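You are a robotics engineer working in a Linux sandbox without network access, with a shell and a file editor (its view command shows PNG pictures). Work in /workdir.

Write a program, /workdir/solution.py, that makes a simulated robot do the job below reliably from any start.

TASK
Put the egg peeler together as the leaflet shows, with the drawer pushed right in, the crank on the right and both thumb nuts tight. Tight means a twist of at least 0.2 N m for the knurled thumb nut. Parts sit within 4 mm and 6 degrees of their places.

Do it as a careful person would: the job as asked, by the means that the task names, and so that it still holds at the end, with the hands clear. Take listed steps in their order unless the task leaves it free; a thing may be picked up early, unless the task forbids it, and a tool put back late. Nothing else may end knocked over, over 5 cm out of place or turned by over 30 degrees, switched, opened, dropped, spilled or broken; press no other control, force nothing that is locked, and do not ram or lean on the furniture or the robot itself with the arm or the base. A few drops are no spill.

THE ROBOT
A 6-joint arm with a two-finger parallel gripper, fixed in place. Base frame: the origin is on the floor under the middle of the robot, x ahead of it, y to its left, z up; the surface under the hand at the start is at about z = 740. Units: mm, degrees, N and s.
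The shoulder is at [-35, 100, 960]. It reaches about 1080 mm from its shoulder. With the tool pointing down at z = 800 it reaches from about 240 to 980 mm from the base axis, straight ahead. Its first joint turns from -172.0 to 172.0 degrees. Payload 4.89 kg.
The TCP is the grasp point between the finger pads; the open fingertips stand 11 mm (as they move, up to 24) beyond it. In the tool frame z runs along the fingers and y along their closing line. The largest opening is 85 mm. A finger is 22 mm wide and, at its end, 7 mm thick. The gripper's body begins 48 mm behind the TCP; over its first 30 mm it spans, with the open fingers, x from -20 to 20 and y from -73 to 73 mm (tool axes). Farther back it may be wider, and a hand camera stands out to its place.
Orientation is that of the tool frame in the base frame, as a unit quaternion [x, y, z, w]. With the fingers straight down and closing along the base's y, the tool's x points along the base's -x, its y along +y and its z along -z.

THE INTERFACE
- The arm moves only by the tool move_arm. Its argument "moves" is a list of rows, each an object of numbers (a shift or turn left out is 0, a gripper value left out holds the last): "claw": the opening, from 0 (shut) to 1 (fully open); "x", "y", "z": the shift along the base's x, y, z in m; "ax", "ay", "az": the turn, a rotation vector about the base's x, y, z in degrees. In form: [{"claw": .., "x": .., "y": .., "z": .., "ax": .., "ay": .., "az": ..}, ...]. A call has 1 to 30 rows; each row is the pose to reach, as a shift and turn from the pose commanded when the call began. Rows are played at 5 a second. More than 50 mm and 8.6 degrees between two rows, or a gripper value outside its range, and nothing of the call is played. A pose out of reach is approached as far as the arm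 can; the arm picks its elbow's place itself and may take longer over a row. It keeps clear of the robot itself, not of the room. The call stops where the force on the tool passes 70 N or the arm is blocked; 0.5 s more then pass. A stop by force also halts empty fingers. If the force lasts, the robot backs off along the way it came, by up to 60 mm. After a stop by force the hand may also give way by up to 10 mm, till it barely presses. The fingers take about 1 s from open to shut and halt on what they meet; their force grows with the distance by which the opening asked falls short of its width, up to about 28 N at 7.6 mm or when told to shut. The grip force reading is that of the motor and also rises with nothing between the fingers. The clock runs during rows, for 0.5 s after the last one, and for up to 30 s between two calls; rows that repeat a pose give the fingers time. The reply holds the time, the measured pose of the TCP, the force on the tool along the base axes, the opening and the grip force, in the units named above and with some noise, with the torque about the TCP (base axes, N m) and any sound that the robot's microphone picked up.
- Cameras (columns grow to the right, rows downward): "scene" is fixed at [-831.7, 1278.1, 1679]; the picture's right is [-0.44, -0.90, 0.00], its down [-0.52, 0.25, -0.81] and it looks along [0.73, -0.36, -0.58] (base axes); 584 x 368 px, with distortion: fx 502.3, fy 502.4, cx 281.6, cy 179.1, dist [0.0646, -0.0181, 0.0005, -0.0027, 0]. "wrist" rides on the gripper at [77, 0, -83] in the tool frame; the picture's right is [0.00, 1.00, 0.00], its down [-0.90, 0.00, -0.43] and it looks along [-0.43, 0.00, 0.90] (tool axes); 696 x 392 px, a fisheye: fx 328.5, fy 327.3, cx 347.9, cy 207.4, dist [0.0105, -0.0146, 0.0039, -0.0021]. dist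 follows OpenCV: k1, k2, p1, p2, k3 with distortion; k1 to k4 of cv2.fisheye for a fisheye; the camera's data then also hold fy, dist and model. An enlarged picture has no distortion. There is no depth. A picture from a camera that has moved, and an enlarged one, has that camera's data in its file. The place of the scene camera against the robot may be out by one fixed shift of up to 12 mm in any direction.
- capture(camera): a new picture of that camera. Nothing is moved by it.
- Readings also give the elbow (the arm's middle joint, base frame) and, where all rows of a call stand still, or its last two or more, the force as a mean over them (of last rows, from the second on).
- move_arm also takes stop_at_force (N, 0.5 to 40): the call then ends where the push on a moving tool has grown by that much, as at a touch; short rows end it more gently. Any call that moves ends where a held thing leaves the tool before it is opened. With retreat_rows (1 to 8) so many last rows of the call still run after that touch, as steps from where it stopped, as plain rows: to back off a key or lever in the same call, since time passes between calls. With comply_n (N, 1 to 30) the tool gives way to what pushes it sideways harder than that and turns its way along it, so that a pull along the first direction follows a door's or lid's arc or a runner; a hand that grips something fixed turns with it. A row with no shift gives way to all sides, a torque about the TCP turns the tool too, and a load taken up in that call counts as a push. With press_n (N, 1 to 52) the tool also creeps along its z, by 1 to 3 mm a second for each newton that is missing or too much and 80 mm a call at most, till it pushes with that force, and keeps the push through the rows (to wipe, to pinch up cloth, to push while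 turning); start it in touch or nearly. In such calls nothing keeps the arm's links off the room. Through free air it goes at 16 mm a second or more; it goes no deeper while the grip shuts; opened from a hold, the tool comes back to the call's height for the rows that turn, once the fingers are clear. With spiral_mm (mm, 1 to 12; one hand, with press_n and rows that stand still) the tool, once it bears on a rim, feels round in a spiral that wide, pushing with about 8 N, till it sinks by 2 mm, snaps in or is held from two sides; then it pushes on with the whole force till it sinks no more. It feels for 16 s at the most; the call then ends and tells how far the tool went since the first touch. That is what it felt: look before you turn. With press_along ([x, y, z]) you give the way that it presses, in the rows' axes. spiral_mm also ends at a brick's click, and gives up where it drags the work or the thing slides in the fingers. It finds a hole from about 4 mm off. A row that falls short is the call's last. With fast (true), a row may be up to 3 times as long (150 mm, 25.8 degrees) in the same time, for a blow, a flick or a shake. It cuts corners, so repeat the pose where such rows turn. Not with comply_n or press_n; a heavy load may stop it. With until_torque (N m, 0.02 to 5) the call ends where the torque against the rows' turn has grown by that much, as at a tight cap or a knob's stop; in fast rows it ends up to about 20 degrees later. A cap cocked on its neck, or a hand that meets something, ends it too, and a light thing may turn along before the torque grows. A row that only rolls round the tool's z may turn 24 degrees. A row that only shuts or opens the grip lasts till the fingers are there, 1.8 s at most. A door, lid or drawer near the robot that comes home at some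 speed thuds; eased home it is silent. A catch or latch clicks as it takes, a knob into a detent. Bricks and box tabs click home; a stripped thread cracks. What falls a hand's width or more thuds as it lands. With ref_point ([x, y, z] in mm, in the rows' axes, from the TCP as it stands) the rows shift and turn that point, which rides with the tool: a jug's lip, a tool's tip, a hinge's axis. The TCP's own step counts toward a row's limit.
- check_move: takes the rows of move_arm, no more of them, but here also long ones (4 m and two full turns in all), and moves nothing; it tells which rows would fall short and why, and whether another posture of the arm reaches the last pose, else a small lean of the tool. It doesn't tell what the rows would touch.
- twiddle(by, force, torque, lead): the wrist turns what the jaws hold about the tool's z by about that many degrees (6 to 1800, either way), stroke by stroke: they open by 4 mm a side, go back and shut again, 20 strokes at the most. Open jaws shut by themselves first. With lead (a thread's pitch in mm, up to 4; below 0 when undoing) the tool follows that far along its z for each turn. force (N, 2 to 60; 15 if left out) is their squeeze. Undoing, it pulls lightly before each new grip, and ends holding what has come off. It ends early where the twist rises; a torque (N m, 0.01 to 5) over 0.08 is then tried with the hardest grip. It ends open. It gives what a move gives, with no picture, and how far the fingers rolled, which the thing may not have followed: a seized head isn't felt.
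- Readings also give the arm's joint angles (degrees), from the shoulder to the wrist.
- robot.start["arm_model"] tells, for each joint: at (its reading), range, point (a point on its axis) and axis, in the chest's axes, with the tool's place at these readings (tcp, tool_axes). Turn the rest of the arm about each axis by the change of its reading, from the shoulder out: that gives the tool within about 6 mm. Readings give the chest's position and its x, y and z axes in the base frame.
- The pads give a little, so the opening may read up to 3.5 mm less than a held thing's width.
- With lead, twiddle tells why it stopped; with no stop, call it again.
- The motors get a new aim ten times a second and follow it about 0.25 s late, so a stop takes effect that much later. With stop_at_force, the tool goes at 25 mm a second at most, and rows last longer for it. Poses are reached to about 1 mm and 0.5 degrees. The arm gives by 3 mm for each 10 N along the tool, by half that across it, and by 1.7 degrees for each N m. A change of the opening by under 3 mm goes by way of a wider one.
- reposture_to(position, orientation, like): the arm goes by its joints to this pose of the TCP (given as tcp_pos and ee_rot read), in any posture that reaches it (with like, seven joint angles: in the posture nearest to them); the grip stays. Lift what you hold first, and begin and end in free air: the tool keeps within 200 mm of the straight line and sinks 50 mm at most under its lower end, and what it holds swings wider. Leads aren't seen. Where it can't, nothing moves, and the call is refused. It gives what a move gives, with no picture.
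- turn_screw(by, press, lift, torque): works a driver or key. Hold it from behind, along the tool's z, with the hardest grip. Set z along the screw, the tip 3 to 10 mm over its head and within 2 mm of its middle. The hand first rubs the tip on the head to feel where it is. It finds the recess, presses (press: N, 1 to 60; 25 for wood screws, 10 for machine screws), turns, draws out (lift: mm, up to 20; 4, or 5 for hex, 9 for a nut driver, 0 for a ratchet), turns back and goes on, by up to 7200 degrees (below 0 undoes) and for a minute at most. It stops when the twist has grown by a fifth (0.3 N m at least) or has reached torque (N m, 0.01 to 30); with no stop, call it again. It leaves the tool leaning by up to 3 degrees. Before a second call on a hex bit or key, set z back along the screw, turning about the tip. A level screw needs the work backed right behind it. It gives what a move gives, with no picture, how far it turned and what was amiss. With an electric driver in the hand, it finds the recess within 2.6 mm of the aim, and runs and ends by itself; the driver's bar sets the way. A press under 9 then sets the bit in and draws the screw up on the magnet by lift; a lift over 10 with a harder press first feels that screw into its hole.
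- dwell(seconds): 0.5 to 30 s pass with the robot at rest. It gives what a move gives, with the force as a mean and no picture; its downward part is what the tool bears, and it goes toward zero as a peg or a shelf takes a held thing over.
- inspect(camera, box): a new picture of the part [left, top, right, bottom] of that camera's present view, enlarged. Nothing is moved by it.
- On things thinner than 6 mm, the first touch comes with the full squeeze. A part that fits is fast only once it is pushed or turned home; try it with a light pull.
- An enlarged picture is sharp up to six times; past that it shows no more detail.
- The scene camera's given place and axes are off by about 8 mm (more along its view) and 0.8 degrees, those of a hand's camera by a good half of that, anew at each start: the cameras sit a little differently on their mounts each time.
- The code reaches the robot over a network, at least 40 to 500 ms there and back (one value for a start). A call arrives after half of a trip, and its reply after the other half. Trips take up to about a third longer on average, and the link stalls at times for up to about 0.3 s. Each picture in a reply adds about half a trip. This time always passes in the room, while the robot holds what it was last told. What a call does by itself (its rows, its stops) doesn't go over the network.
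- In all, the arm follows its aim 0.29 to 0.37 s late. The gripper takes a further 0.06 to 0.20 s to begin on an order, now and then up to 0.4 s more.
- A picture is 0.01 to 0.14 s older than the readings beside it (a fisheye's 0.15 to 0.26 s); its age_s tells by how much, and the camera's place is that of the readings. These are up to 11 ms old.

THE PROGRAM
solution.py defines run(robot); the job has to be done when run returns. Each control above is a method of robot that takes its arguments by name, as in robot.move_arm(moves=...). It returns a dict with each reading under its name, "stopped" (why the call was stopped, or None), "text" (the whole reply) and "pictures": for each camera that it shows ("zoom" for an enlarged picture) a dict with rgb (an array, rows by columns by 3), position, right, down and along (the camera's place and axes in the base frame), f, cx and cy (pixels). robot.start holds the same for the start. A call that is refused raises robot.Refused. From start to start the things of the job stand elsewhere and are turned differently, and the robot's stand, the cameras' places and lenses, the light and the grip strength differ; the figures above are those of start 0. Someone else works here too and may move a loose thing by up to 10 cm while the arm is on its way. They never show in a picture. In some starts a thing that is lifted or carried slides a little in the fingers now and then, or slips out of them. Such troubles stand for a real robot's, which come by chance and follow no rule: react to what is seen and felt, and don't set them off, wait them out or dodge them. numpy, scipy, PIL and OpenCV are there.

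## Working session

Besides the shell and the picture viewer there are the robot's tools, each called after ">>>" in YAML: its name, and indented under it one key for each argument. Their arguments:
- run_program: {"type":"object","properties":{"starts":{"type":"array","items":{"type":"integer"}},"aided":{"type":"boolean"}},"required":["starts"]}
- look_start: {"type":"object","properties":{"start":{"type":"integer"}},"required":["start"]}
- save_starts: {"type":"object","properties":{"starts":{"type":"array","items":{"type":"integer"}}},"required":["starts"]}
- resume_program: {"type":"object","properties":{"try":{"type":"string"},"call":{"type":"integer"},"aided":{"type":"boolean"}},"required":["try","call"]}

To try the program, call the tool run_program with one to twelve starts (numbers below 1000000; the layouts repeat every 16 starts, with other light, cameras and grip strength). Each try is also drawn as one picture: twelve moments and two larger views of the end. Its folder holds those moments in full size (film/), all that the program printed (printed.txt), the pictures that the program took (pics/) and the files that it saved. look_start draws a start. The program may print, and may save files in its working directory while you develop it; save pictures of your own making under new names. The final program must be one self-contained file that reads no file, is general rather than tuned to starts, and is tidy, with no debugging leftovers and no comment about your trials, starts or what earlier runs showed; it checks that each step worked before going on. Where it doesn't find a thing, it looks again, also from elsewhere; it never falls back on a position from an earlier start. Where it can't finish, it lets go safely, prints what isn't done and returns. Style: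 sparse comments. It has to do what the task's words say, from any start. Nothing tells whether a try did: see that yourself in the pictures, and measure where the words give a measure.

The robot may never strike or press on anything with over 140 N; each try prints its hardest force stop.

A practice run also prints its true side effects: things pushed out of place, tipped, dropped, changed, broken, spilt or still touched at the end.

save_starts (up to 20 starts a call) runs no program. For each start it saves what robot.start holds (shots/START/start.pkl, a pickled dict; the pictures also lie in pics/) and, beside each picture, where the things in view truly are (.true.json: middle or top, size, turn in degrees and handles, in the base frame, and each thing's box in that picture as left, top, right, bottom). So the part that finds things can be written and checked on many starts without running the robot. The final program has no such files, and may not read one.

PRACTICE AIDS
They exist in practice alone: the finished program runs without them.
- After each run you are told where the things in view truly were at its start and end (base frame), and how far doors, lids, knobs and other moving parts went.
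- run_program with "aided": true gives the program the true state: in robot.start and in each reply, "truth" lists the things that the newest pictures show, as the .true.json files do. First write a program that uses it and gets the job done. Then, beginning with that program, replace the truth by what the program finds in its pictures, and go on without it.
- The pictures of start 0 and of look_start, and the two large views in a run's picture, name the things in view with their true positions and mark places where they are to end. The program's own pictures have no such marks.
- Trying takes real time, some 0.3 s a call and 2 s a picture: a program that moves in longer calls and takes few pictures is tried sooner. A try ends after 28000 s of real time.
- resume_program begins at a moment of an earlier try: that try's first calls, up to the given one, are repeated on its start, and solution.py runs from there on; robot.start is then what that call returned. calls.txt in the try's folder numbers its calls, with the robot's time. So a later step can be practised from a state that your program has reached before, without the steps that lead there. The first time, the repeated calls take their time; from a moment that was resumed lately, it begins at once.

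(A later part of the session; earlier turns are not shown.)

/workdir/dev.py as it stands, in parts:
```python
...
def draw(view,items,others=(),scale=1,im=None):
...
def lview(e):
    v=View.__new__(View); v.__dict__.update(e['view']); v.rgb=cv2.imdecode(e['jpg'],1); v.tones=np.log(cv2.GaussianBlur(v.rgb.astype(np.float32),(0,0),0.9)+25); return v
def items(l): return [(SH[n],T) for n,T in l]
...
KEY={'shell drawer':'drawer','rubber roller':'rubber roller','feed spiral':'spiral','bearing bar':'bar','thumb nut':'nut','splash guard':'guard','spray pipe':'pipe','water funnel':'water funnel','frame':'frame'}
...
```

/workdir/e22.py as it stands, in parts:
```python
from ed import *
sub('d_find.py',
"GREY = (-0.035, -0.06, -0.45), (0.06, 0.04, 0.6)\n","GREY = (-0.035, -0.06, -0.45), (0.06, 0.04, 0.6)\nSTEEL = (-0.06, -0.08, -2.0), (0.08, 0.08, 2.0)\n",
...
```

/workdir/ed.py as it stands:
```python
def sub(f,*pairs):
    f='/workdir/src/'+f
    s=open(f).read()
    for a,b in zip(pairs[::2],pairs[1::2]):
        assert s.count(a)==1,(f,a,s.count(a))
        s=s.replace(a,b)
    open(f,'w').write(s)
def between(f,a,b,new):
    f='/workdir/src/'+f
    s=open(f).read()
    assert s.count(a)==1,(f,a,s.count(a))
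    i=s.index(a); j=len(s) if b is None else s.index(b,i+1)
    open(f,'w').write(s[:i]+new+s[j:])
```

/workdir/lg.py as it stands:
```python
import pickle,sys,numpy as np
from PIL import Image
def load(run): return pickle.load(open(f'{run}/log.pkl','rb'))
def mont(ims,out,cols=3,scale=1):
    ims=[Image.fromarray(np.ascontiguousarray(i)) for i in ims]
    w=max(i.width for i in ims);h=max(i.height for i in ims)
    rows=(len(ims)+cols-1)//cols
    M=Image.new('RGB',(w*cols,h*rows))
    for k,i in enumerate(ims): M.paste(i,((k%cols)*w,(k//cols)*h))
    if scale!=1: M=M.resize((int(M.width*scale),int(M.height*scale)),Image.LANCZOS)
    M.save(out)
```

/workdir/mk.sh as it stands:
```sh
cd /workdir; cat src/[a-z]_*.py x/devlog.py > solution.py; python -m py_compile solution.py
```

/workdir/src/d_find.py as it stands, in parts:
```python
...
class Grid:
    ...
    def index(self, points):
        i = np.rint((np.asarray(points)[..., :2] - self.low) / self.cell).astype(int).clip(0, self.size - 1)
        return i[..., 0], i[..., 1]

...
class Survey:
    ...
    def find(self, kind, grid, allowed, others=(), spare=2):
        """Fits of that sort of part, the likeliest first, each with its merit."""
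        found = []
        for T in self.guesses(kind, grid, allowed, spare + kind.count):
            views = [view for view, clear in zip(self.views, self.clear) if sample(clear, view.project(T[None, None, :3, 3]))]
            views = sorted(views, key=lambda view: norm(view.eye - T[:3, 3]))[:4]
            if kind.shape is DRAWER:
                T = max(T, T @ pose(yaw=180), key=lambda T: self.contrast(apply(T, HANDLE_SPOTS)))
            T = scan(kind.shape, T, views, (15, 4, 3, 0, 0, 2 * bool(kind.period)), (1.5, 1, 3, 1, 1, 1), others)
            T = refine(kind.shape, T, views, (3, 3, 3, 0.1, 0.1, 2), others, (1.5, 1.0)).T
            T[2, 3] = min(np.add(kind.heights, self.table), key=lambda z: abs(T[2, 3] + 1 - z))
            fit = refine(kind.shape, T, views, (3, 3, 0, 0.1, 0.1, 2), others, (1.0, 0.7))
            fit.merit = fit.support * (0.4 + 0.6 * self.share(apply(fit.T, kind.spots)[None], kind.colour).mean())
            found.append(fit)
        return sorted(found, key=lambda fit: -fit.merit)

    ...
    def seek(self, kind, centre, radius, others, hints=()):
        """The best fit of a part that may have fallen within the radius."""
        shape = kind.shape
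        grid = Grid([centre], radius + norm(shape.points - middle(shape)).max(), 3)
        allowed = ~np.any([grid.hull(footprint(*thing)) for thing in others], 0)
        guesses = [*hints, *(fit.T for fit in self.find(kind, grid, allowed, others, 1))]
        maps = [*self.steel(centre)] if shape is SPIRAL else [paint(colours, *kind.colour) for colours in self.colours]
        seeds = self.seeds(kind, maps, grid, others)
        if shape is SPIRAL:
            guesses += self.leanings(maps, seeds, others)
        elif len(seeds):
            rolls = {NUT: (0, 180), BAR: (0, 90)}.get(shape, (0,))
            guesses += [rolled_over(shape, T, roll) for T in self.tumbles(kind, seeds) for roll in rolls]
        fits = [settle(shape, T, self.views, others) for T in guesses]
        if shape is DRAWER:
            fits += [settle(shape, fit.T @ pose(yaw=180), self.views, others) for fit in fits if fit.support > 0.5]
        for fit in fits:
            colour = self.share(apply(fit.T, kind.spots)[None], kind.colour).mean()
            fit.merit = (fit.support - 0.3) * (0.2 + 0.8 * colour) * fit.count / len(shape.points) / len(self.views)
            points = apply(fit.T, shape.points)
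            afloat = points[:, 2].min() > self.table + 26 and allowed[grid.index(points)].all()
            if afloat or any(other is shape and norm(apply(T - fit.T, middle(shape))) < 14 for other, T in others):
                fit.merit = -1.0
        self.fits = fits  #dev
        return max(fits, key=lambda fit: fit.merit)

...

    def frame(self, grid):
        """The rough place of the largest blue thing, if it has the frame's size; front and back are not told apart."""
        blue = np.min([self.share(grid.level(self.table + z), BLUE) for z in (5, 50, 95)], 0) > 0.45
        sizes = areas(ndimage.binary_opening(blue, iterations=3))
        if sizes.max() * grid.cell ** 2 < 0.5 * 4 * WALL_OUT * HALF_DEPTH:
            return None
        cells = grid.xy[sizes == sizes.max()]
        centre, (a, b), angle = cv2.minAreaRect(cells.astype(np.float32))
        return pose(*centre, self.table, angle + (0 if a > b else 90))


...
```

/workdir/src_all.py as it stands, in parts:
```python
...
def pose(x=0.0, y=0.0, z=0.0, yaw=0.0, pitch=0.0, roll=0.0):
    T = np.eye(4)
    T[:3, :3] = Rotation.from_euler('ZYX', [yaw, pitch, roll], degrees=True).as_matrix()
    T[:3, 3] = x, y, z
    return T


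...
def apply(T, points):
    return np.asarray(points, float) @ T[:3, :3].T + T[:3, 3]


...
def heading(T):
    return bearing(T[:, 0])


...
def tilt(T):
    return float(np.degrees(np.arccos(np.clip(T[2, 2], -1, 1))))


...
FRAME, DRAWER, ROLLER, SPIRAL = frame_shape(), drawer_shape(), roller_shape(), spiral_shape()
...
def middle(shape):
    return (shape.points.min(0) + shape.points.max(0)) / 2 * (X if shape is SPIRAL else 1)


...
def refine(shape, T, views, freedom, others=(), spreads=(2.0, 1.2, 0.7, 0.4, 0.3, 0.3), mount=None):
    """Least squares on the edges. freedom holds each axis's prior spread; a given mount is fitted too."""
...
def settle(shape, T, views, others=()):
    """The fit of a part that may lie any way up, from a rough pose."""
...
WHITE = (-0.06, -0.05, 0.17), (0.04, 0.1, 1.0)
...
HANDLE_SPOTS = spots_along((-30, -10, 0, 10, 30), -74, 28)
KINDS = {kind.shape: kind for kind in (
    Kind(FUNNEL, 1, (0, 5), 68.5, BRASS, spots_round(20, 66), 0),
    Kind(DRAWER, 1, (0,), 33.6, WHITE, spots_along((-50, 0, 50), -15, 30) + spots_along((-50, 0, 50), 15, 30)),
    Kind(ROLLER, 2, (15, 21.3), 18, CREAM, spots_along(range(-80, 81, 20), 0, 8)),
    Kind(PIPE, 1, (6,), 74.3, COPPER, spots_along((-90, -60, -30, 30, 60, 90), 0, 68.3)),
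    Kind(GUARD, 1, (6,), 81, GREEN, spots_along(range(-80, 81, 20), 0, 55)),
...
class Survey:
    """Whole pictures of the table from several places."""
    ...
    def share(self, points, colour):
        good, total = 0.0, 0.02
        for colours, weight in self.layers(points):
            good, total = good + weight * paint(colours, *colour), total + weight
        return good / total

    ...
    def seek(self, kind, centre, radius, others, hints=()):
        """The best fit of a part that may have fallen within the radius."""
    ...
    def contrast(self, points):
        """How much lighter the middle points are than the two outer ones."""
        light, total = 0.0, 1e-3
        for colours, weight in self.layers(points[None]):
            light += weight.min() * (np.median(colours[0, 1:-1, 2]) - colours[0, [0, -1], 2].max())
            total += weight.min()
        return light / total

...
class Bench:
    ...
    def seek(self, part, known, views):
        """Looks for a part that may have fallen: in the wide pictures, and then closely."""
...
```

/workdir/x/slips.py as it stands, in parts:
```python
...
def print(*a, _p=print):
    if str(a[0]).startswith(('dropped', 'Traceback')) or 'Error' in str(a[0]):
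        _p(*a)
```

```bash
cd /workdir && cat src/i_hand.py x/devlog.py
```

```text
# ---------------------------------------------------------------- picking, carrying and seating

PLAY_IN_HAND = {SPIRAL: (2, 2, 2, 4, 2, 3), PIPE: (0.5, 0.2, 0.7, 0.4, 1, 2), DRAWER: (2, 0.3, 1.5, 1, 0.5, 0.3),
                FUNNEL: (0.7, 0.2, 1, 0.3, 1, 0), NUT: (0.7, 0.1, 0.3, 0, 1, 0), ROLLER: (2, 0.1, 2, 0, 3, 0.1)}
SPINDLES = {PIPE: Z, SPIRAL: X}


class Hand:
    def __init__(self, bench):
        self.bench, self.arm, self.held = bench, bench.arm, None

    def pinches(self, width):
        return max(width - 4.5, 1.5) < self.arm.gap < width + 3.5

    def hang(self, *targets):
        """How far the hand, its wrist or what it holds reach under the tool: now, upright or at a target."""
        depths = [24.0]
        for T in (self.arm.aim, *targets):
            depths += [T[2, 3] - lowest(T, MAX_GAP), T[2, 3] - self.arm.wrist_balls(T)[:, 2].min() + WRIST_RADIUS]
            for t in (T, upright(T) if lean(T) > STEEP else T) if self.held else ():
                depths.append(T[2, 3] - footprint(self.held.shape, t @ self.held.T)[:, 2].min() + self.held.slack)
        return max(depths)

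    def cruise(self, *targets):
        """The tool's level at which it passes over everything."""
        return self.bench.top + 22 + self.hang(*targets)

    def travel(self, target, **options):
        self.arm.travel(self.arm.within_reach(target), self.cruise(target), rest=2, **options)

    def nudge(self, shift, force):
        """Shifts the tool slowly along the frame's axes; returns whether it met that force."""
        return self.arm.move(pose(*self.bench.F[:3, :3] @ shift) @ self.arm.aim, step=0.35, stop_at_force=force)

    def spot(self, part):
        """Measures the part in a close picture."""
        (shape, T), others = part, self.bench.things(part)
        view, turns = self.arm.look(footprint(shape, T, 15)), bool(KINDS[shape].period or lean(T) > 20)
        level, axes = levelled(shape, T)
        guess = scan(level, axes, [view], (8, 8, 0, 0, 0, 4 * turns), (1, 1, 1, 1, 1, 0.5), others)
        fit = refine(level, guess, [view], (3, 3, 0, 3 * (shape is SPIRAL), 0, 2 * turns), others)
        note('spot', shape.name, fit, untwist(inv(axes) @ fit.T), view=view, draw=[(shape, fit.T @ level.local)])  #dev
        if fit.support < (0.35 if shape is SPIRAL else 0.42 if part.fallen else 0.55):
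            part.fallen = True
            raise Trouble(f'the {shape.name} is not where it was')
        part.T = fit.T @ level.local

    def pick(self, transfer):
        arm, part, grip = self.arm, transfer.part, transfer.grip
        symmetry = inv(part.T) @ transfer.source
        self.travel(transfer.source @ grip.T @ pose(z=-100), gap=grip.width + PICK_PLAY)
        self.spot(part)
        part.T = part.T @ symmetry
        goal = part.T @ grip.T
        arm.go(goal @ pose(z=-65), rest=0)
        stopped = arm.move(goal, step=5, stop_at_force=5)
        note('descend', stopped, untwist(inv(goal) @ arm.T), arm.force)  #dev
        tips = rectangle((-8, 8), (-arm.gap / 2 - 4, arm.gap / 2 + 4)) + tip_length(arm.gap) * Z
        part.bumps = np.vstack([part.bumps, np.insert(apply(arm.T, tips), 3, 0, axis=1)])
        if stopped:
            if (inv(goal) @ arm.T)[2, 3] < -3:
                raise Trouble(f'the fingers met something above the {part.shape.name}')
            arm.go(arm.aim @ pose(z=-1.5))
        arm.grip(0)
        note('grip', arm.gap, grip.width, arm.reading['finger_force'], arm.force)  #dev
        if not self.pinches(grip.width):
            raise Trouble(f'the fingers missed the {part.shape.name}')
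        self.held = Held(part, grip)
        self.held.pinch = twist(untwist(inv(arm.T) @ goal) * [1, 0, 1, 0, 1, 0]) @ self.held.pinch
        self.bench.loose.remove(part)
        bottom, top = arm.aim, raised(arm.aim, 30)
        if arm.move(top, step=5, stop_at_force=14, rest=3) and arm.move(top, step=2, stop_at_force=14, rest=3):
            arm.move(bottom, step=2, stop_at_force=20)
            self.bench.loose.append(part)
            self.let_go()
            raise Trouble(f'the {part.shape.name} does not come up')
        part.bumps = part.bumps[:0]
        note('lifted', arm.gap, arm.force, arm.torque)  #dev

    def drag(self, part, shift):
        """Slides a flat part over the table under the fingertips."""
        arm, points, gap = self.arm, self.bench.obstacles(part, False), 40
        top = part.centre + (tip_length(gap) + 2) * Z
        poses = [tool(top, heading(part.T) + turn) for turn in (90, -90, 0, 180)]
        poses = [T for T in poses if all(map(arm.reaches, (raised(T, 50), shift @ T)))]
        if not poses:
            raise Trouble(f'the {part.shape.name} is out of reach')
        T = max(poses, key=lambda T: min(12, *(clearance(t, gap, points, 0) for t in (T, shift @ T))))
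        self.travel(raised(T, 50), gap=gap)
        if arm.move(raised(T, 8), step=5, stop_at_force=5) or not arm.move(raised(T, -6), step=0.7, stop_at_force=5):
            raise Trouble(f'the fingers did not come to rest on the {part.shape.name}')
        note('pressed', arm.force, untwist(inv(T) @ arm.T))  #dev
        arm.move(shift @ arm.aim, step=3, press_n=6)
        arm.lose_aim()
        note('dragged', arm.force, untwist(inv(T) @ arm.T))  #dev
        arm.go(raised(arm.aim, 50), step=15)
        part.T = shift @ part.T

    def let_go(self):
        arm, width = self.arm, self.held.grip.width
        self.held = None
        arm.grip(width + RELEASE_PLAY)
        arm.go(arm.within_reach(arm.aim @ pose(z=-70)), step=20)

    def measure_held(self, view):
        """Updates how the part lies in the fingers, where it may have slid."""
        held = self.held
        shape = held.shape
        if not self.pinches(held.grip.width):
            raise Trouble(f'the {shape.name} is not in the fingers')
        play = PLAY_IN_HAND.get(shape, (1, 0.1, 0.4, 0.2, 1, 0.1))
        slide = np.array([1, 0, held.grip.width > 10, 0, held.grip.width > 10 and shape is not DRAWER, 0])
        if held.slack:
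            play, slide = (0, 0.1, 0, 0.2, 0, 0.1), np.zeros(6)
        if held.part.fallen:
            play = np.maximum(play, slide * [2, 0, 2, 0, 3, 0] + [0, 0, 0, 1.5, 0, 0])
        start = view.hand @ held.pinch
        fits = [refine(held, start, [view], play)]
        for angle in range(-24, 25, 3) if shape in SPINDLES else (0,):
            spun = start @ twist(np.r_[0, 0, 0, angle * held.local[:3, :3] @ SPINDLES.get(shape, Z)])
            slid = scan(held, spun, [view], slide * [10, 0, 12, 0, 14, 0], [1] * 6)
            fits.append(refine(held, slid, [view], np.maximum(play, 2.5 * slide)))

        def merit(fit):
            return fit.count * (fit.support - 0.4 + 0.07 * (fit is fits[0]) - 0.005 * norm(untwist(inv(start) @ fit.T)))
        fit = max(fits, key=merit)
        note('held', shape.name, fits[0], untwist(inv(start) @ fits[0].T), *([] if fit is fits[0] else ['SLID', fit, untwist(inv(start) @ fit.T)]), view=view, draw=[(held, fit.T)])  #dev
        if fit.support > 0.3:
            held.pinch = inv(view.hand) @ fit.T

    def present(self, seat, height):
        """Carries the part over its seat and checks on both it and the frame."""
        arm, bench, held = self.arm, self.bench, self.held
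        for measured in (False, True):
            self.travel(held.tool_for(bench.F @ pose(-0.4 * seat[0, 3], 0, height) @ seat))
            view = arm.look(whole=held.shape is not DRAWER)
            self.measure_held(view)
            others = [*bench.built()[1:], (held.shape, view.hand @ held.T)]
            fit = refine(FRAME, bench.F, [view], (2, 2, 0, 0, 0, 0.5), others)
            note('frame', fit, untwist(inv(bench.F) @ fit.T), view=view, draw=[(FRAME, fit.T)], others=others)  #dev
            shift = norm(untwist(inv(bench.F) @ fit.T)[[0, 1, 5]] * [1, 1, 2])
            if measured or fit.count < 60 or fit.support > 0.5 and shift < 1.8:
                return
            if not bench.follow_frame(bench.F, self.hang()):
                raise Trouble('the frame is not where it was')

    def lower(self, P, entry, tip=(0, 0, 0), tolerance=0.15):
        """Lowers the part to P, circling lightly where it bears; its tip meets its guides entry mm above P.

        Returns whether it went in.
        """
        arm, held = self.arm, self.held
        goal, target, point = held.tool_for(P), apply(P, tip), apply(held.T, tip)
        clear = max(entry, self.bench.top - target[2]) + held.slack + 14
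        while clear > entry + held.slack + 14 and arm.posture(raised(goal, clear))[2] < 8:
            clear -= 4
        arm.square_up(raised(goal, clear), tolerance)
        seated, weight, moment = arm.aim.copy(), arm.force, arm.torque
        seated[:3, 3] = target - arm.T[:3, :3] @ point

        def offset():
            return apply(arm.T, point) - target

        def sink(level, step, force):
            stopped = arm.move(pose(*centre, level) @ seated, step=step, stop_at_force=force, rest=3)
            note('sunk', bool(stopped), offset(), untwist(inv(P) @ arm.T @ held.T)[3:], arm.force - weight, (arm.torque - moment) @ arm.T[:3, :3])  #dev
            return bool(stopped) or (arm.force - weight)[2] > 2 or abs((arm.torque - moment) @ arm.T[:3, 1]) > 0.09

        centre, radii = np.zeros(2), [1.3, 2.0, 2.7, 1.6, 2.3, 3.0]
        arm.go(raised(seated, clear), rest=0)
        blocked, deep, rim = sink(entry + held.slack + 4, 5, 4), 0, -np.inf
        for _ in range(40):
            if offset()[2] < 1.5 or deep >= 3:
                break
            inside = offset()[2] < entry - 5
            rim = max(rim, offset()[2]) if blocked and not inside else -np.inf
            push = (arm.force - weight)[:2]
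            if inside and norm(push) > 2.5:
                centre, deep = centre + 0.2 * push, deep + 0.5 * blocked
            elif blocked:
                if not radii:
                    break
                radius, level, deep = radii.pop(0), max(offset()[2] - 1.2, rim - 3), deep + inside
                circle = [pose(*radius * direction(a)[:2], level) @ seated for a in np.linspace(0, 360, int(5.5 * radius) + 1)]
                caught = arm.move(*circle, pose(z=level) @ seated, stop_at_force=7, rest=0)
                centre = offset()[:2] if caught else np.zeros(2)
                note('circled', radius, bool(caught), offset())  #dev
            depth = 3 if blocked and not inside else 14 if inside else 7
            blocked = sink(max(offset()[2] - depth, rim - 5.5, -1.5), 2.5 if inside else 1, 6 if inside else 3)
        if offset()[2] < max(entry - 5, 1.5):
            return True
        arm.move(raised(arm.aim, clear - offset()[2]), step=5, stop_at_force=14)
        return False

    def set_down(self, P):
        """Puts the held part on the table or back on its rest; failing that, on what it meets there."""
        arm, held, part = self.arm, self.held, self.held.part
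        self.travel(raised(held.tool_for(P), self.bench.top - P[2, 3] + 30))
        self.measure_held(arm.look(whole=True))
        above = raised(held.tool_for(P), 32)
        P = arm.within_reach(above) @ inv(above) @ P
        if self.lower(P, 16 if part.shape in (PIPE, GUARD, FUNNEL) else 10, tolerance=0.4):
            part.T = held.tool_for(P) @ held.T
        else:
            arm.move(raised(held.tool_for(P), -2), step=2, stop_at_force=3)
            part.T, part.fallen = arm.T @ held.T, True
        self.bench.loose.append(part)
        self.let_go()

    def confirm(self, shape, seat, seen):
        """Checks in pictures from two sides that the part sits in the frame; returns its measured seat."""
        arm, bench = self.arm, self.bench
        P, others, views = bench.F @ seat, bench.built(), []
        centre, box = apply(P, shape.points.mean(0)), footprint(shape, P, 12)
        yaw, turn = tool_angles(arm.aim)[0], 40 if shape is DRAWER else 70
        if lean(arm.aim) < STEEP and norm(arm.aim[:3, 3] - centre) < 220:
            arm.go(arm.within_reach(raised(arm.aim, 40)), rest=2)
            views.append(arm.look(box))
        else:
            yaw = heading(bench.F) + 90 if shape is DRAWER else arm.outward(centre)
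        for side in sorted((yaw + turn, yaw - turn), key=lambda side: abs(wrap(side - arm.outward(centre)))):
            T = arm.viewpoint(centre, 230, side, 10, bench.top + 91) if len(views) < 2 else None
            if T is not None:
                self.travel(T, gap=MAX_GAP)
                views.append(arm.look(box))
        guesses = [P @ pose(roll=roll) for roll in range(-30, 31, 6)] if shape is SPIRAL else [P]
        guess = max(guesses, key=lambda T: refine(shape, T, views, (1, 0.5, 0.5, 2, 0, 0), others, (1.0,)).support)
        fit = refine(shape, guess, views, (3, 3, 3, 2, 2, 2), others, (3, 2, 1.2, 0.7, 0.4, 0.3))
        if fit.support < 0.7 and shape not in (SPIRAL, DRAWER):
            other = settle(shape, guess, views, others)
            note('  settled', fit, other, untwist(inv(P) @ other.T))  #dev
            fit = other if other.support > fit.support + 0.12 else fit
        note('confirm', shape.name, fit, untwist(inv(P) @ fit.T), deviation(shape, fit.T, P), view=views[0], draw=[(shape, fit.T)], others=others)  #dev
        note('  second', view=views[-1], draw=[(shape, fit.T)], others=others)  #dev
        if fit.support < (0.3 if shape in (SPIRAL, DRAWER) else 0.45 if seen else 0.6) or deviation(shape, fit.T, P) > 4:
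            raise Trouble(f'the {shape.name} does not sit in its place')
        return inv(bench.F) @ fit.T


# ---- development log
import pickle, time, traceback
np.set_printoptions(precision=2, suppress=True, linewidth=200)
_log, _state = [], dict(calls=0, t=0, truth={})
_file = open('log.txt', 'w')


def _fmt(a):
    if isinstance(a, Fit):
        return f'<{a.support:.2f} n{a.count}>'
    if isinstance(a, float):
        return f'{a:.2f}'
    return str(a).replace('\n', ' | ')


def note(*a, view=None, draw=(), others=()):
    tag = ''
    if view is not None:
        k = len(_log)
        tag = f' #{k}'
        def plain(items):
            return [(s.part.shape.name, T @ s.local) if isinstance(s, Held) else (s.name, T) for s, T in items]
        _log.append(dict(name=a[0], jpg=cv2.imencode('.jpg', view.rgb, [1, 96])[1], draw=plain(draw), others=plain(others),
                         view={n: v for n, v in vars(view).items() if n not in ('rgb', 'tones')}, truth=dict(_state['truth'])))
    _file.write(f"{_state['calls']:4d} {_state['t']:6.1f} " + ' '.join(map(_fmt, a)) + tag + '\n')
    _file.flush()


class _Spy:
    def __init__(s, robot):
        s.robot, s.Refused, s.start = robot, robot.Refused, robot.start

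    def __getattr__(s, n):
        def f(**k):
            r = getattr(s.robot, n)(**k)
            _state['calls'] += 1
            _state['t'] = r.get('t', _state['t'])
            if 'truth' in r and n in ('capture', 'inspect'):
                _state['truth'] = {(t['name'], i): t for i, t in enumerate(r['truth'])}
            for key in r:
                if 'sound' in key or 'heard' in key:
                    note('SOUND', r[key])
            if r.get('stopped') and 'as much as was asked' not in r['stopped']:
                note('STOPPED', r['stopped'])
            return r
        return f


_run = run


def run(robot):
    try:
        _run(_Spy(robot))
    except Exception:
        note('CRASH', traceback.format_exc())
        print(traceback.format_exc()[-300:])
    pickle.dump(_log, open('log.pkl', 'wb'))
```

```bash
cd /workdir && cat src/j_job.py x/slips.py mks.sh
```

```text
# ---------------------------------------------------------------- the leaflet's steps

BAR_TOP, NUT_LOOSE, FUNNEL_SEAT = WALL_TOP + 16, STUD_TOP - 8.8, WALL_TOP + 73.5
BAR_PLAY, ATTEMPTS = 0.6, 7
TIGHT = (0.3,) * 4 + (0.24,) * 4  # N m, call by call: a weak grip slips before the higher twist


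def on_its_way(shape, T, home):
    """Whether a part at T is at home, or only has to be pushed or screwed there."""
    if shape is DRAWER:
        home = pose(y=np.clip(T[1, 3], -115, 0)) @ home
    if shape is NUT:
        home = raised(home, np.clip(T[2, 3] - BAR_TOP, 0, 7))
    return min(deviation(shape, T @ symmetry, home) for symmetry in SYMMETRIES[shape]) < 4


class Job:
    def __init__(self, robot):
        self.arm = Arm(robot)
        self.bench = Bench(self.arm)
        self.hand = Hand(self.bench)

    def way_aside(self, part, frames=()):
        places = self.bench.free_places(part, frames or [self.bench.F])
        return Transfer(self.bench, part, places, 40, GRIPS[part.shape] + tube_grips() * (part.shape is PIPE))

    def put_aside(self, transfer, limit=12.0):
        """Moves a part to a free place, unless that costs more than the limit; returns whether it did."""
        part = transfer.part
        note('aside', part.shape.name, transfer.cost, *([] if transfer.cost > limit else [transfer.grip.pitch, transfer.grip.width, lean(transfer.source @ transfer.grip.T), lean(transfer.target @ transfer.grip.T), transfer.target[:3, 2], transfer.target[:3, 3]]))  #dev
        if transfer.cost > limit:
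            return False
        self.hand.pick(transfer)
        part.fallen |= lean(transfer.target) > 20
        self.hand.set_down(transfer.target)
        if part.fallen:
            self.check_on(part)
        return True

    def check_on(self, part):
        if not self.bench.examine(part, [(part.T, 80)], self.bench.things(part)):
            raise Trouble(f'the {part.shape.name} is not where it was put')

    def slide_out(self, transfer, plan):
        """Drags a flat part away from what it lies against, if that helps; returns whether it did."""
        bench, grid, part = self.bench, self.bench.grid, transfer.part
        (shape, start), options = part, []
        taken = np.any([bench.wood, *(grid.hull(footprint(*thing)) for thing in bench.things(part))], 0)
        for reach, angle in itertools.product((22, 70, 130), range(0, 360, 30)):
            shift = pose(*reach * direction(heading(start) + angle))
            swept = grid.hull(np.vstack([footprint(shape, start), footprint(shape, shift @ start)]))
            if not (swept & ~grid.hull(footprint(shape, start, 6)) & (taken | ~bench.open & (reach > 25))).any():
                part.T = shift @ start
                options.append((plan(part).cost + reach / 100, shift))
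        part.T = start
        cost, shift = min(options, key=lambda option: option[0], default=(np.inf, None))
        note('slide', transfer.cost, cost, len(options), shift is None or shift[:3, 3])  #dev
        if cost >= transfer.cost - 2:
            return False
        self.hand.drag(part, shift)
        self.check_on(part)
        return True

    def turn_frame(self, path):
        """Turns the frame along the start of the path, with the open fingers astride a panel like a spanner."""
        arm, bench, sense = self.arm, self.bench, path[0][0]
        frames = [bench.F] + [F for _, F in itertools.takewhile(lambda step: step[0] == sense, path[:10])]
        points, options = bench.obstacles(FRAME), []
        for side, yaw in itertools.product((-1, 1), (90, -90)):
            slack, tight = (tool((0, side * 63, 90), yaw - sense * angle) for angle in (30, 14))
            first, room, count = arm.unwound(frames[0] @ slack)[3], 25.0, 0
            for F in frames:
                poses = F @ slack, F @ tight, raised(F @ slack, 60)
                room = min(room, clearance(F @ slack, MAX_GAP, points, bench.table))
                if room < 2 or not all(arm.reaches(T) and abs(arm.unwound(T)[3] - first) < 150 for T in poses):
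                    break
                count += 1
                options.append((count + 0.1 * room + 0.5 * (side * yaw > 0), count, slack, tight))
        options = [option for option in options if option[1] > 1]
        if not options:
            raise Trouble('the frame cannot be turned')
        _, count, slack, tight = max(options, key=lambda option: option[0])
        note('turn', sense, count - 1, len(path), tool_angles(slack), slack[:3, 3])  #dev
        arm.travel(raised(bench.F @ slack, 60), self.hand.cruise(), gap=MAX_GAP)
        if arm.move(bench.F @ slack, step=5, stop_at_force=6):
            raise Trouble('the fingers met the frame')
        arm.go(*(F @ tight for F in frames[:count]), step=8, turn=2.5)
        end = frames[count - 1]
        arm.go(end @ slack, turn=4)
        arm.go(raised(end @ slack, 60), step=15)
        if not bench.follow_frame(end):
            raise Trouble('the frame is not where it was turned to')

    def make_room(self):
        for _ in range(16):
            plan = FramePlan(self.bench)
            note('plan', plan.cost, [int(s) for s, _ in plan.path], [p.shape.name for p in plan.aside])  #dev
            if plan.aside and not plan.aside[0].stubborn:
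                if not self.put_aside(self.way_aside(plan.aside[0], [self.bench.F, *(F for _, F in plan.path)])):
                    plan.aside[0].stubborn = 30.0
            elif plan.path:
                self.turn_frame(plan.path)
            else:
                return

    def clear_about(self, transfer, plan):
        """Puts aside a part that is in the way of the transfer; returns whether there was one."""
        bench, part = self.bench, transfer.part
        loose, options = bench.loose, []
        for other in loose:
            if other is not part and norm(other.centre - part.centre) < 250 and bench.free_places(other, [bench.F]):
                bench.loose = [p for p in loose if p is not other]
                options.append((plan(part).cost + 5 * (other.shape in (PIPE, FUNNEL)), other))
        bench.loose = loose
        cost, other = min(options, key=lambda option: option[0], default=(np.inf, None))
        note('clear', transfer.cost, cost, other.shape.name if other else '', len(options))  #dev
        return cost < transfer.cost - 3 and self.put_aside(self.way_aside(other), np.clip(transfer.cost - cost, 12, 35))

    def take(self, shape, seats, lift, grips=None):
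        """Picks up the handiest part of that shape; seats are (pose in the frame, cost). Returns the seat."""
        bench = self.bench
        targets = [(bench.F @ seat, cost) for seat, cost in seats]

        def by_table(part):
            return part.fallen and (shape in (DRAWER, NUT) or shape is BAR and lean(part.T) > 45)

        def plan(part):
            return self.way_aside(part) if by_table(part) else Transfer(bench, part, targets, lift, grips)
        for moves in range(6):
            transfer = min(map(plan, bench.of(shape)), key=lambda t: t.cost + 5 * by_table(t.part))
            part = transfer.part
            if by_table(part):
                if self.put_aside(transfer, 15) or self.clear_about(transfer, plan) or self.put_aside(transfer, 40):
                    continue
                break
            if transfer.cost > (8 if part.fallen else 4) and moves < (3 if part.fallen else 1):
                if part.fallen and self.clear_about(transfer, plan):
                    continue
                if shape is GUARD and lean(part.T) > 68 and self.slide_out(transfer, plan):
                    continue
                if self.put_aside(self.way_aside(part), min(transfer.cost - 2.5, 15)):
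                    continue
            note('take', shape.name, transfer.cost, *([] if transfer.cost == np.inf else [transfer.grip.pitch, tool_angles(transfer.source @ transfer.grip.T), tool_angles(transfer.target @ transfer.grip.T)]))  #dev
            if transfer.cost > (60 if part.fallen else 1000):
                break
            self.hand.pick(transfer)
            return inv(bench.F) @ transfer.target
        raise Trouble(f'the {shape.name} is out of reach')

    def insert(self, seat, entry, tip=(0, 0, 0), tolerance=0.15):
        for _ in range(1 if self.hand.held.slack else 3):
            self.hand.present(seat, entry + 70)
            if self.hand.lower(self.bench.F @ seat, entry, tip, tolerance):
                return
        raise Trouble(f'the {self.hand.held.shape.name} does not go in')

    def drawer(self, home):
        self.make_room()
        arm, bench, hand = self.arm, self.bench, self.hand
        seat = self.take(DRAWER, [(pose(0, -130, 3) @ home, 0)], 60)

        def at(y, z):
            return bench.F @ pose(0, y, FLOOR + z) @ inv(hand.held.T)
        points, gap = bench.obstacles(), hand.held.grip.width + RELEASE_PLAY
        for height in (3.3, 4.5, 2.2):
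            hand.present(seat, 110)
            y = next((y for y in range(-40, -90, -2) if clearance(at(y, 0), gap, points, 0) > 4), -62)
            arm.go(arm.within_reach(at(-134, 110)), at(-134, 60), rest=0)
            stopped = arm.move(at(-134, height), step=5, stop_at_force=5) or arm.move(at(y, height), step=4, stop_at_force=5)
            note('drawer in', y, bool(stopped), untwist(inv(bench.F) @ arm.T @ hand.held.T), arm.force)  #dev
            if (inv(bench.F) @ arm.T @ hand.held.T)[1, 3] > y - 12:
                break
            arm.go(raised(at(-134, 0), arm.aim[2, 3] - at(0, 0)[2, 3]), step=10)
        else:
            raise Trouble('the shell drawer does not go in')
        arm.move(raised(arm.aim, -height - 1), step=1, stop_at_force=2)
        hand.held = None
        arm.grip(gap)
        arm.move(raised(arm.aim, 30), step=10, stop_at_force=6)
        arm.go(bench.F @ pose(0, -25) @ inv(bench.F) @ raised(arm.aim, 20))
        return pose(0, y - 12, FLOOR)

    def push_drawer(self, left):
        arm, y = self.arm, left[1, 3]

        def pusher(y, z=0):
            return self.bench.F @ tool((0, y - 92, 8 + z), 90, 10) @ pose(z=-tip_length(0))
        arm.travel(pusher(y - 12, 60), self.hand.cruise(), gap=0)
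        if arm.move(pusher(y - 12), step=5, stop_at_force=5):
            raise Trouble('the fingers met something before the drawer')
        for force in (5, 7, 9):
            if (inv(pusher(0)) @ arm.T)[0, 3] > 6:
                arm.move(pusher(-5), step=4, stop_at_force=force + 1, rest=0)
            arm.move(pusher(4), step=0.8, stop_at_force=force)
            note('drawer pushed', untwist(inv(pusher(0)) @ arm.T), arm.force)  #dev
            short = (inv(pusher(0)) @ arm.T)[0, 3]
            if short < 1.5:
                break
        arm.go(self.bench.F @ pose(0, -15) @ inv(self.bench.F) @ arm.aim, step=15)
        arm.go(arm.within_reach(self.bench.F @ pose(0, -15, 70) @ inv(self.bench.F) @ arm.aim), step=15)
        if short > 3:
            raise Trouble('the shell drawer does not go right in')

    def roller(self, home):
        seats = [(raised(home, dz) @ flip, 0.05 * dz) for dz in (0, 14, 17, 20, 23) for flip in FLIPS]
        seat = self.take(ROLLER, seats, 70)
        self.insert(seat, WALL_TOP + 3.8 - seat[2, 3])
        self.hand.let_go()
        return home

    def spiral(self, home):
        seat = self.take(SPIRAL, [(home @ pose(roll=roll), 0) for roll in range(-120, 121, 10)], 50)
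        self.insert(seat, WALL_TOP - SPIRAL_SLOT)
        self.hand.let_go()
        return home

    def bar(self, home):
        """Both bars go against the same side of their posts, which keeps their holes as far apart as the pipe's legs."""
        seat = self.take(BAR, [(pose(-BAR_PLAY) @ home @ flip, 0) for flip in FLIPS], 50)
        self.insert(seat, STUD_TOP - WALL_TOP, apply(inv(seat), seat[:3, 3] - POST_Y * Y), 0.2)
        self.hand.nudge(3.5 * X, 3)
        note('nudged', untwist(inv(self.bench.F) @ self.arm.T @ self.hand.held.T @ inv(seat))[:3], self.arm.force)  #dev
        self.hand.let_go()
        return home

    def nut(self, home):
        loose = raised(home, NUT_LOOSE - BAR_TOP)
        seat = self.take(NUT, [(loose @ turn, 0) for turn in ALL_ROUND], 30, GRIPS[NUT][:1])
        self.insert(seat, STUD_TOP - NUT_LOOSE, tolerance=1.0)
        self.hand.let_go()
        return loose

    def tighten(self, left):
        arm, bench, grip = self.arm, self.bench, GRIPS[NUT][0]
        level, gap = np.clip(left[2, 3], BAR_TOP, NUT_LOOSE), grip.width + RELEASE_PLAY
        nut = Part(NUT, bench.F @ pose(np.sign(left[0, 3]) * POST_X, -POST_Y, level))
        transfer = Transfer(bench, nut, [(nut.T @ turn, 0) for turn in ALL_ROUND], 30, [grip])
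        if transfer.cost == np.inf:
            raise Trouble('the thumb nut is out of reach')
        start = transfer.target @ grip.T
        self.hand.travel(raised(start, 30), gap=gap)
        if arm.move(start, step=4, stop_at_force=5):
            raise Trouble('the fingers met the thumb nut')
        for torque in TIGHT:
            reply = arm.call('twiddle', by=1800, torque=torque, lead=1.0, force=20)
            arm.lose_aim()
            note('twiddle', untwist(inv(start) @ arm.T)[:3], lean(arm.T), reply['text'].split('chest axes')[1][50:])  #dev
            if reply['stopped']:
                break
            level = max(BAR_TOP, level - reply['fingers rolled'] / 400)
            arm.go(raised(start, level - (inv(bench.F) @ nut.T)[2, 3]), gap=gap, free=True)
        arm.grip(gap + RELEASE_PLAY)
        arm.go(arm.within_reach(raised(arm.aim, 50)), step=20)
        if 'torque asked for' not in (reply['stopped'] or ''):
            raise Trouble(f'the thumb nut is not tight: {reply["stopped"]}')

    def guard(self, home):
        """A guard held across its height is only started in its slots, tilted to keep the wrist off the table."""
        starts = [(raised(home, dz) @ pose(roll=-5), 0.1 * dz - 1.5) for dz in (18, 20, 22)]
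        seat = self.take(GUARD, [(T @ flip, cost) for T, cost in [(home, 0), *starts] for flip in FLIPS], 80)
        self.insert(seat, WALL_TOP - seat[2, 3])
        if seat[2, 3] < GUARD_SEAT + 1 and not self.hand.nudge(-10 * Z, 8):
            raise Trouble('the splash guard does not bear on its seat')
        self.hand.let_go()
        return home

    def pipe(self, home):
        seat = self.take(PIPE, [(home @ flip, 0) for flip in FLIPS], 50)
        self.insert(seat, BAR_TOP - WALL_TOP, tolerance=0.12)
        short = (inv(self.bench.F @ home) @ self.arm.T @ self.hand.held.T)[2, 3]
        if short > 2:
            self.hand.nudge(-(short + 4) * Z, 15)
        self.hand.let_go()
        return home

    def funnel(self, home):
        """The pipe may lean in its holes; it is stood upright by the funnel."""
        off = apply(dict(self.bench.fitted)[PIPE], HUB_TOP * Z)[1]
        seat = self.take(FUNNEL, [(pose(y=off) @ home @ turn, 0) for turn in ALL_ROUND], 35)
        self.insert(seat, WALL_TOP + HUB_TOP - FUNNEL_SEAT, tolerance=1.0)
        if abs(off) > 1.5:
            self.hand.nudge(-off * Y, 4)
        self.hand.let_go()
        return home

    def withdraw(self):
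        """Puts back what is held, or notes where it was lost, and takes the empty hand up."""
        arm, hand = self.arm, self.hand
        arm.lose_aim()
        if hand.held and hand.pinches(hand.held.grip.width):
            hand.set_down(hand.held.part.T)
        elif hand.held:
            self.bench.astray.append(Part(hand.held.shape, arm.T @ hand.held.T, True))
            hand.held = None
        if arm.reading['finger_force'] > 5 and arm.gap > 1.5:
            arm.grip(arm.gap + RELEASE_PLAY)
        arm.move(arm.within_reach(arm.aim @ pose(z=-70)), step=15, stop_at_force=15)
        if lean(arm.aim) > STEEP:
            hand.travel(upright(raised(arm.aim, max(0.0, hand.cruise() - arm.aim[2, 3]))))

    def steps(self):
        """Each step's name, part, seat, and the ways to place the part and to finish."""
        return [('drawer', DRAWER, pose(0, 0.2, FLOOR), self.drawer, self.push_drawer),
                ('front roller', ROLLER, pose(0, -ROLLER_Y, ROLLER_SLOT + 3.8), self.roller),
                ('back roller', ROLLER, pose(0, ROLLER_Y, ROLLER_SLOT + 3.8), self.roller),
                ('feed spiral', SPIRAL, pose(0, SPIRAL_Y, SPIRAL_SLOT + 3.5, roll=90), self.spiral),
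                ('left bar', BAR, pose(BAR_PLAY - POST_X, 0, WALL_TOP, 90), self.bar),
                ('right bar', BAR, pose(BAR_PLAY + POST_X, 0, WALL_TOP, 90), self.bar),
                ('left nut', NUT, pose(-POST_X, -POST_Y, BAR_TOP), self.nut, self.tighten),
                ('right nut', NUT, pose(POST_X, -POST_Y, BAR_TOP), self.nut, self.tighten),
                ('splash guard', GUARD, pose(0, GUARD_Y, GUARD_SEAT), self.guard),
                ('spray pipe', PIPE, pose(BAR_PLAY, 0, WALL_TOP), self.pipe),
                ('funnel', FUNNEL, pose(BAR_PLAY, 0, FUNNEL_SEAT), self.funnel)]

    def persist(self, name, shape, home, place, finish=None):
        """Does a step; after any trouble it looks anew and goes on from what it finds. Returns whether it worked."""
        bench, left = self.bench, None
        for attempt in range(ATTEMPTS):
            try:
                if attempt:
                    self.withdraw()
                if not bench.calibrated:
                    bench.survey(set(bench.missing))
                elif attempt or not bench.of(shape):
                    bench.survey({shape})
                note('STEP', name)  #dev
                seen = [part for part in bench.of(shape) if on_its_way(shape, inv(bench.F) @ part.T, home)]
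                for part in seen:
                    bench.loose.remove(part)
                    left = inv(bench.F) @ part.T
                if left is None or not bench.lost(shape):
                    left = None
                    if not bench.of(shape):
                        print(f'{name}: the part is not to be seen')
                        return False
                    left = place(home)
                if finish:
                    finish(left)
                seat = self.hand.confirm(shape, home, bool(seen))
                bench.book(shape, seat if shape is PIPE else home)
                return True
            except (Trouble, ValueError, cv2.error) as trouble:
                note('TROUBLE', trouble, '' if isinstance(trouble, Trouble) else traceback.format_exc())  #dev
                print(f'{name}: {trouble}')
                if left is not None and not any(part.shape is shape for part in bench.astray):
                    bench.astray.append(Part(shape, bench.F @ left, True))
        return False


def run(robot):
    job = Job(robot)
    steps = job.steps()
    while steps and job.persist(*steps[0]):
        steps.pop(0)
    for _ in range(3):
        try:
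            job.withdraw()
            break
        except Trouble as trouble:
            print(trouble)
    print('Not done: ' + ', '.join(step[0] for step in steps) if steps else 'The egg peeler is put together.')


# ---- development harness: lets parts go in mid-carry
_DROP = DROPCFG
class _Slipper(_Spy):
    job, rng, done, armed = None, None, set(), None

    def move_arm(s, **k):
        job = s.job
        held = job and job.hand.held
        plain = _Spy.__getattr__(s, 'move_arm')
        if not held:
            s.armed = None
            return plain(**k)
        if s.armed is None:
            s.armed = -1
            if s.step not in s.done and s.rng.random() < _DROP.get(held.shape.name, 0) and held.shape is s.shape:
                s.armed = int(s.rng.integers(12, 24))
                s.done.add(s.step)
        rows = k['moves']
        if s.armed < 0:
            return plain(**k)
        if s.armed >= len(rows) and 'stop_at_force' in k:
            s.armed = max(0, s.armed - len(rows))
            return plain(**k)
        n = min(s.armed, len(rows) - 1)
        s.armed = -1
        rows = [dict(r) for r in (rows + [rows[-1]] * 3)[:n + 2]]
        rows += [dict(rows[-1]) for _ in range(2)]
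        for r in rows[n:]:
            r['claw'] = min(1.0, (held.grip.width + 7) / 85)
        plain(moves=rows[:30])
        r = dict(plain(moves=[dict(claw=0.0)] * 4))
        note('DROPPED', held.shape.name, n, np.array(r['tcp_pos']))
        r['stopped'] = 'the held thing left the tool'
        return r


def run(robot):
    spy = _Slipper(robot)
    try:
        job = Job(spy)
        spy.job, spy.rng = job, np.random.default_rng(int(robot.start['pictures']['scene']['rgb'].sum()))
        failed = []
        for step in job.steps():
            spy.step, spy.shape = step[:2]
            pickle.dump(_log, open('log.pkl', 'wb'))
            if step[1].name not in _DROP:
                continue
            if step[0] == 'funnel' and 'spray pipe' in failed or step[0] == 'spray pipe' and any('bar' in f for f in failed) or 'nut' in step[0] and step[0].replace('nut', 'bar') in failed:
                continue
            if not job.persist(*step):
                failed.append(step[0])
                note('FAILED', step[0])
                job.withdraw()
                job.bench.missing.remove(step[1])
                job.bench.astray = []
        job.withdraw()
        print('dropped', sorted(spy.done), 'failed', failed)
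    except Exception:
        note('CRASH', traceback.format_exc())
        print(traceback.format_exc()[-300:])
    pickle.dump(_log, open('log.pkl', 'wb'))


def print(*a, _p=print):
    if str(a[0]).startswith(('dropped', 'Traceback')) or 'Error' in str(a[0]):
        _p(*a)
cd /workdir; (cat src/[a-z]_*.py x/devlog.py; echo "DROPCFG = $1"; echo "ATTEMPTS = ${2:-4}"; cat x/slips.py) > solution.py; python -m py_compile solution.py
```

```bash
cd /workdir && sh mk.sh && cat > t34.py <<'EOF'
from dev import *
run,k,shape,radius='032_start36',1,DRAWER,80
L=load(f'runs/{run}'); views=[lview(L[k+i]) for i in range(4)]
t=[t for t in L[k]['truth'].values() if KEY[shape.name] in t['name']][0]
f=[t for t in L[k]['truth'].values() if 'frame' in t['name']][0]; others=[(FRAME,pose(*f['centre'][:2],739.5,f['yaw']))]
print(t['centre'],t['yaw'],f['centre'],f['yaw'])
c=np.r_[np.array(t['centre'][:2])+30,755]
sv=Survey(views,739.5,c); fit=sv.seek(KINDS[shape],c,radius,others)
for f in sorted(sv.fits,key=lambda f:-f.merit)[:10]:
    print(round(f.merit,2),round(f.support,2),f.count,apply(f.T,middle(shape)),round(heading(f.T)),round(tilt(f.T)),round(sv.contrast(apply(f.T,HANDLE_SPOTS)),2), round(sv.share(apply(f.T, KINDS[shape].spots)[None], WHITE).mean(),2))
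EOF
python t34.py
```

```text
[470.0, 384.0, 769.0] -58.0 [749.0, 408.0, 817.0] -49.0
0.34 0.69 1232 [488.74 394.45 774.93] 122 6 -0.02 1.0
0.31 0.65 1232 [488.52 394.79 774.81] 122 6 -0.02 1.0
0.18 0.49 1272 [470.96 384.65 771.  ] -58 12 0.5 1.0
0.12 0.44 1214 [481.89 395.95 760.27] 121 19 -0.02 1.0
0.12 0.8 330 [470.51 384.22 766.  ] 122 172 0.5 1.0
0.09 0.62 386 [471.68 385.55 776.05] 123 179 0.49 1.0
0.05 0.35 1238 [492.89 393.93 764.66] 122 3 -0.0 1.0
0.04 0.35 1232 [470.34 424.34 776.64] 122 7 -0.04 0.7
0.03 0.46 299 [485.71 394.13 761.28] -58 168 -0.02 1.0
0.03 0.43 297 [512.88 355.25 772.29] -59 157 -0.01 1.0
```

```bash
cd /workdir && python - <<'EOF'
from ed import *
sub('d_find.py', """            if kind.shape is DRAWER:
                T = max(T, T @ pose(yaw=180), key=lambda T: self.contrast(apply(T, HANDLE_SPOTS)))
""", """            if kind.shape is DRAWER:
                T = self.facing(T)
""",
"""            fits += [settle(shape, fit.T @ pose(yaw=180), self.views, others) for fit in fits if fit.support > 0.5]
""", """            fits = [refine(shape, self.facing(fit.T), self.views, [3] * 6, others) for fit in fits]
""",
"""    def frame(self, grid):
""", """    def facing(self, T):
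        \"\"\"The drawer's pose, turned so that its handle is on the side that shows one.\"\"\"
        return max(T, T @ pose(yaw=180), key=lambda T: self.contrast(apply(T, HANDLE_SPOTS)))

    def frame(self, grid):
""")
EOF
sh mk.sh; python t34.py
```

```text
[470.0, 384.0, 769.0] -58.0 [749.0, 408.0, 817.0] -49.0
0.17 0.49 1272 [471.07 384.54 771.15] -58 12 0.5 1.0
0.14 0.44 1329 [466.22 385.61 766.88] -59 18 0.47 1.0
0.13 0.8 372 [470.45 384.19 765.66] 122 171 0.5 1.0
0.09 0.66 351 [471.7  385.51 775.6 ] 123 179 0.49 1.0
0.07 0.37 1277 [476.   383.5  765.91] -58 3 0.5 1.0
0.04 0.36 1232 [470.41 424.25 776.68] 122 6 -0.03 0.7
0.03 0.45 298 [512.26 355.94 771.61] -59 157 -0.01 0.99
0.02 0.33 1115 [501.29 397.64 813.07] 122 50 -0.04 0.87
0.01 0.31 1215 [504.73 359.74 758.81] 122 18 -0.0 0.99
0.0 0.3 308 [474.82 384.25 778.4 ] 120 165 0.53 1.0
```

```bash
cd /workdir && cat >> t34.py <<'EOF'
T0=items(L[k]['draw'])[0][1]
print('logged',apply(T0,middle(shape)),heading(T0),tilt(T0),T0[:3,2])
for o in (others,[]):
  for T in (T0,T0@pose(yaw=180)):
    for f in (refine(shape,T,views,[3]*6,o),refine(shape,T,views,[3]*6,o,(1,0.7,0.4,0.3)),settle(shape,T,views,o)):
        print(round(f.support,2),f.count,apply(f.T,middle(shape)),round(heading(f.T)),f.T[:3,2])
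ims=[cv2.resize(draw(v,[(shape,fit.T)],others),(440,440)) for v in views]
mont(ims,'v/a.png',4,1)
EOF
python t34.py | tail -13
```

```text
logged [488.74 394.45 774.93] 121.5455287213123 6.469113727059362 [ 0.11 -0.01  0.99]
0.69 1232 [488.76 394.44 774.93] 122 [ 0.11 -0.01  0.99]
0.69 1232 [488.75 394.45 774.92] 122 [ 0.11 -0.01  0.99]
0.69 1232 [488.75 394.45 774.94] 122 [ 0.11 -0.01  0.99]
0.83 1277 [471.93 383.96 776.62] -58 [ 0.11 -0.01  0.99]
0.83 1277 [471.92 383.96 776.64] -58 [ 0.11 -0.01  0.99]
0.83 1277 [471.92 383.96 776.63] -58 [ 0.11 -0.01  0.99]
0.69 1232 [488.76 394.44 774.93] 122 [ 0.11 -0.01  0.99]
0.69 1232 [488.75 394.45 774.92] 122 [ 0.11 -0.01  0.99]
0.69 1232 [488.75 394.45 774.94] 122 [ 0.11 -0.01  0.99]
0.83 1277 [471.93 383.96 776.62] -58 [ 0.11 -0.01  0.99]
0.83 1277 [471.92 383.96 776.64] -58 [ 0.11 -0.01  0.99]
0.83 1277 [471.92 383.96 776.63] -58 [ 0.11 -0.01  0.99]
```

View /workdir/v/a.png

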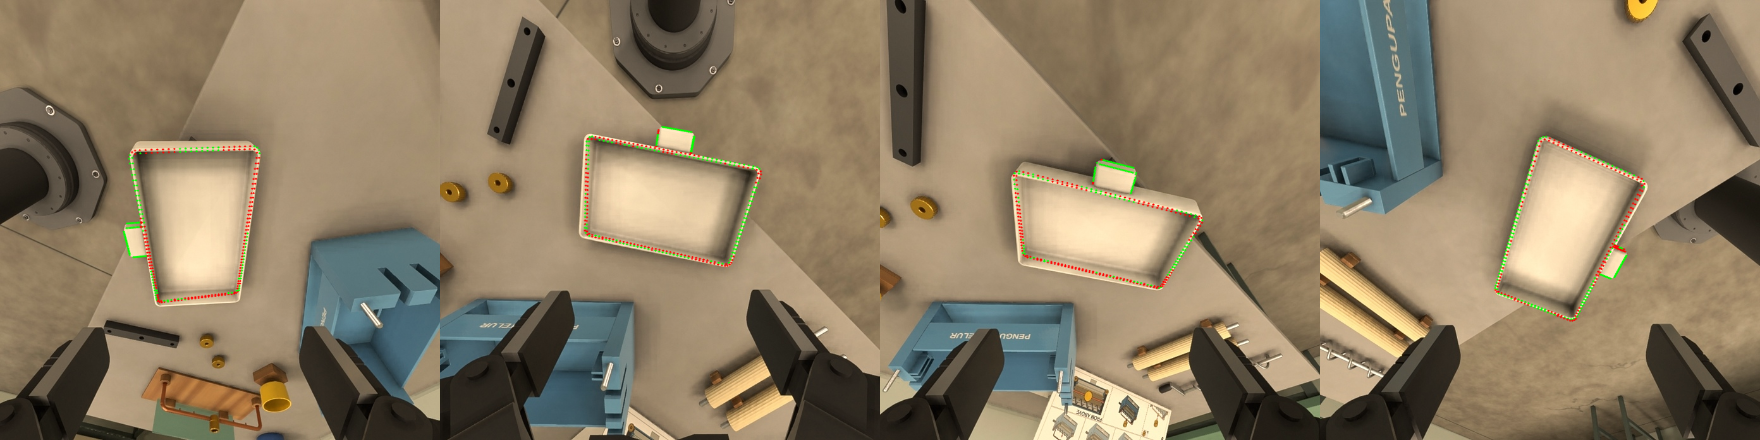

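```bash
cd /workdir && python - <<'EOF'
from ed import *
sub('d_find.py', """            afloat = points[:, 2].min() > self.table + 26 and allowed[grid.index(points)].all()
""", """            afloat = points[:, 2].min() > self.table + (42 if shape is DRAWER else 26) and allowed[grid.index(points)].all()
""")
EOF
sh mk.sh; python t34.py | head -5
sh mks.sh "{'shell drawer':0.5,'rubber roller':0,'feed spiral':1}" 4
```

```text
[470.0, 384.0, 769.0] -58.0 [749.0, 408.0, 817.0] -49.0
0.48 0.83 1277 [471.92 383.96 776.63] -58 6 0.47 1.0
0.48 0.83 1277 [471.93 383.96 776.62] -58 6 0.47 1.0
0.17 0.49 1272 [471.07 384.54 771.15] -58 12 0.5 1.0
0.14 0.44 1329 [466.22 385.61 766.88] -59 18 0.47 1.0
```

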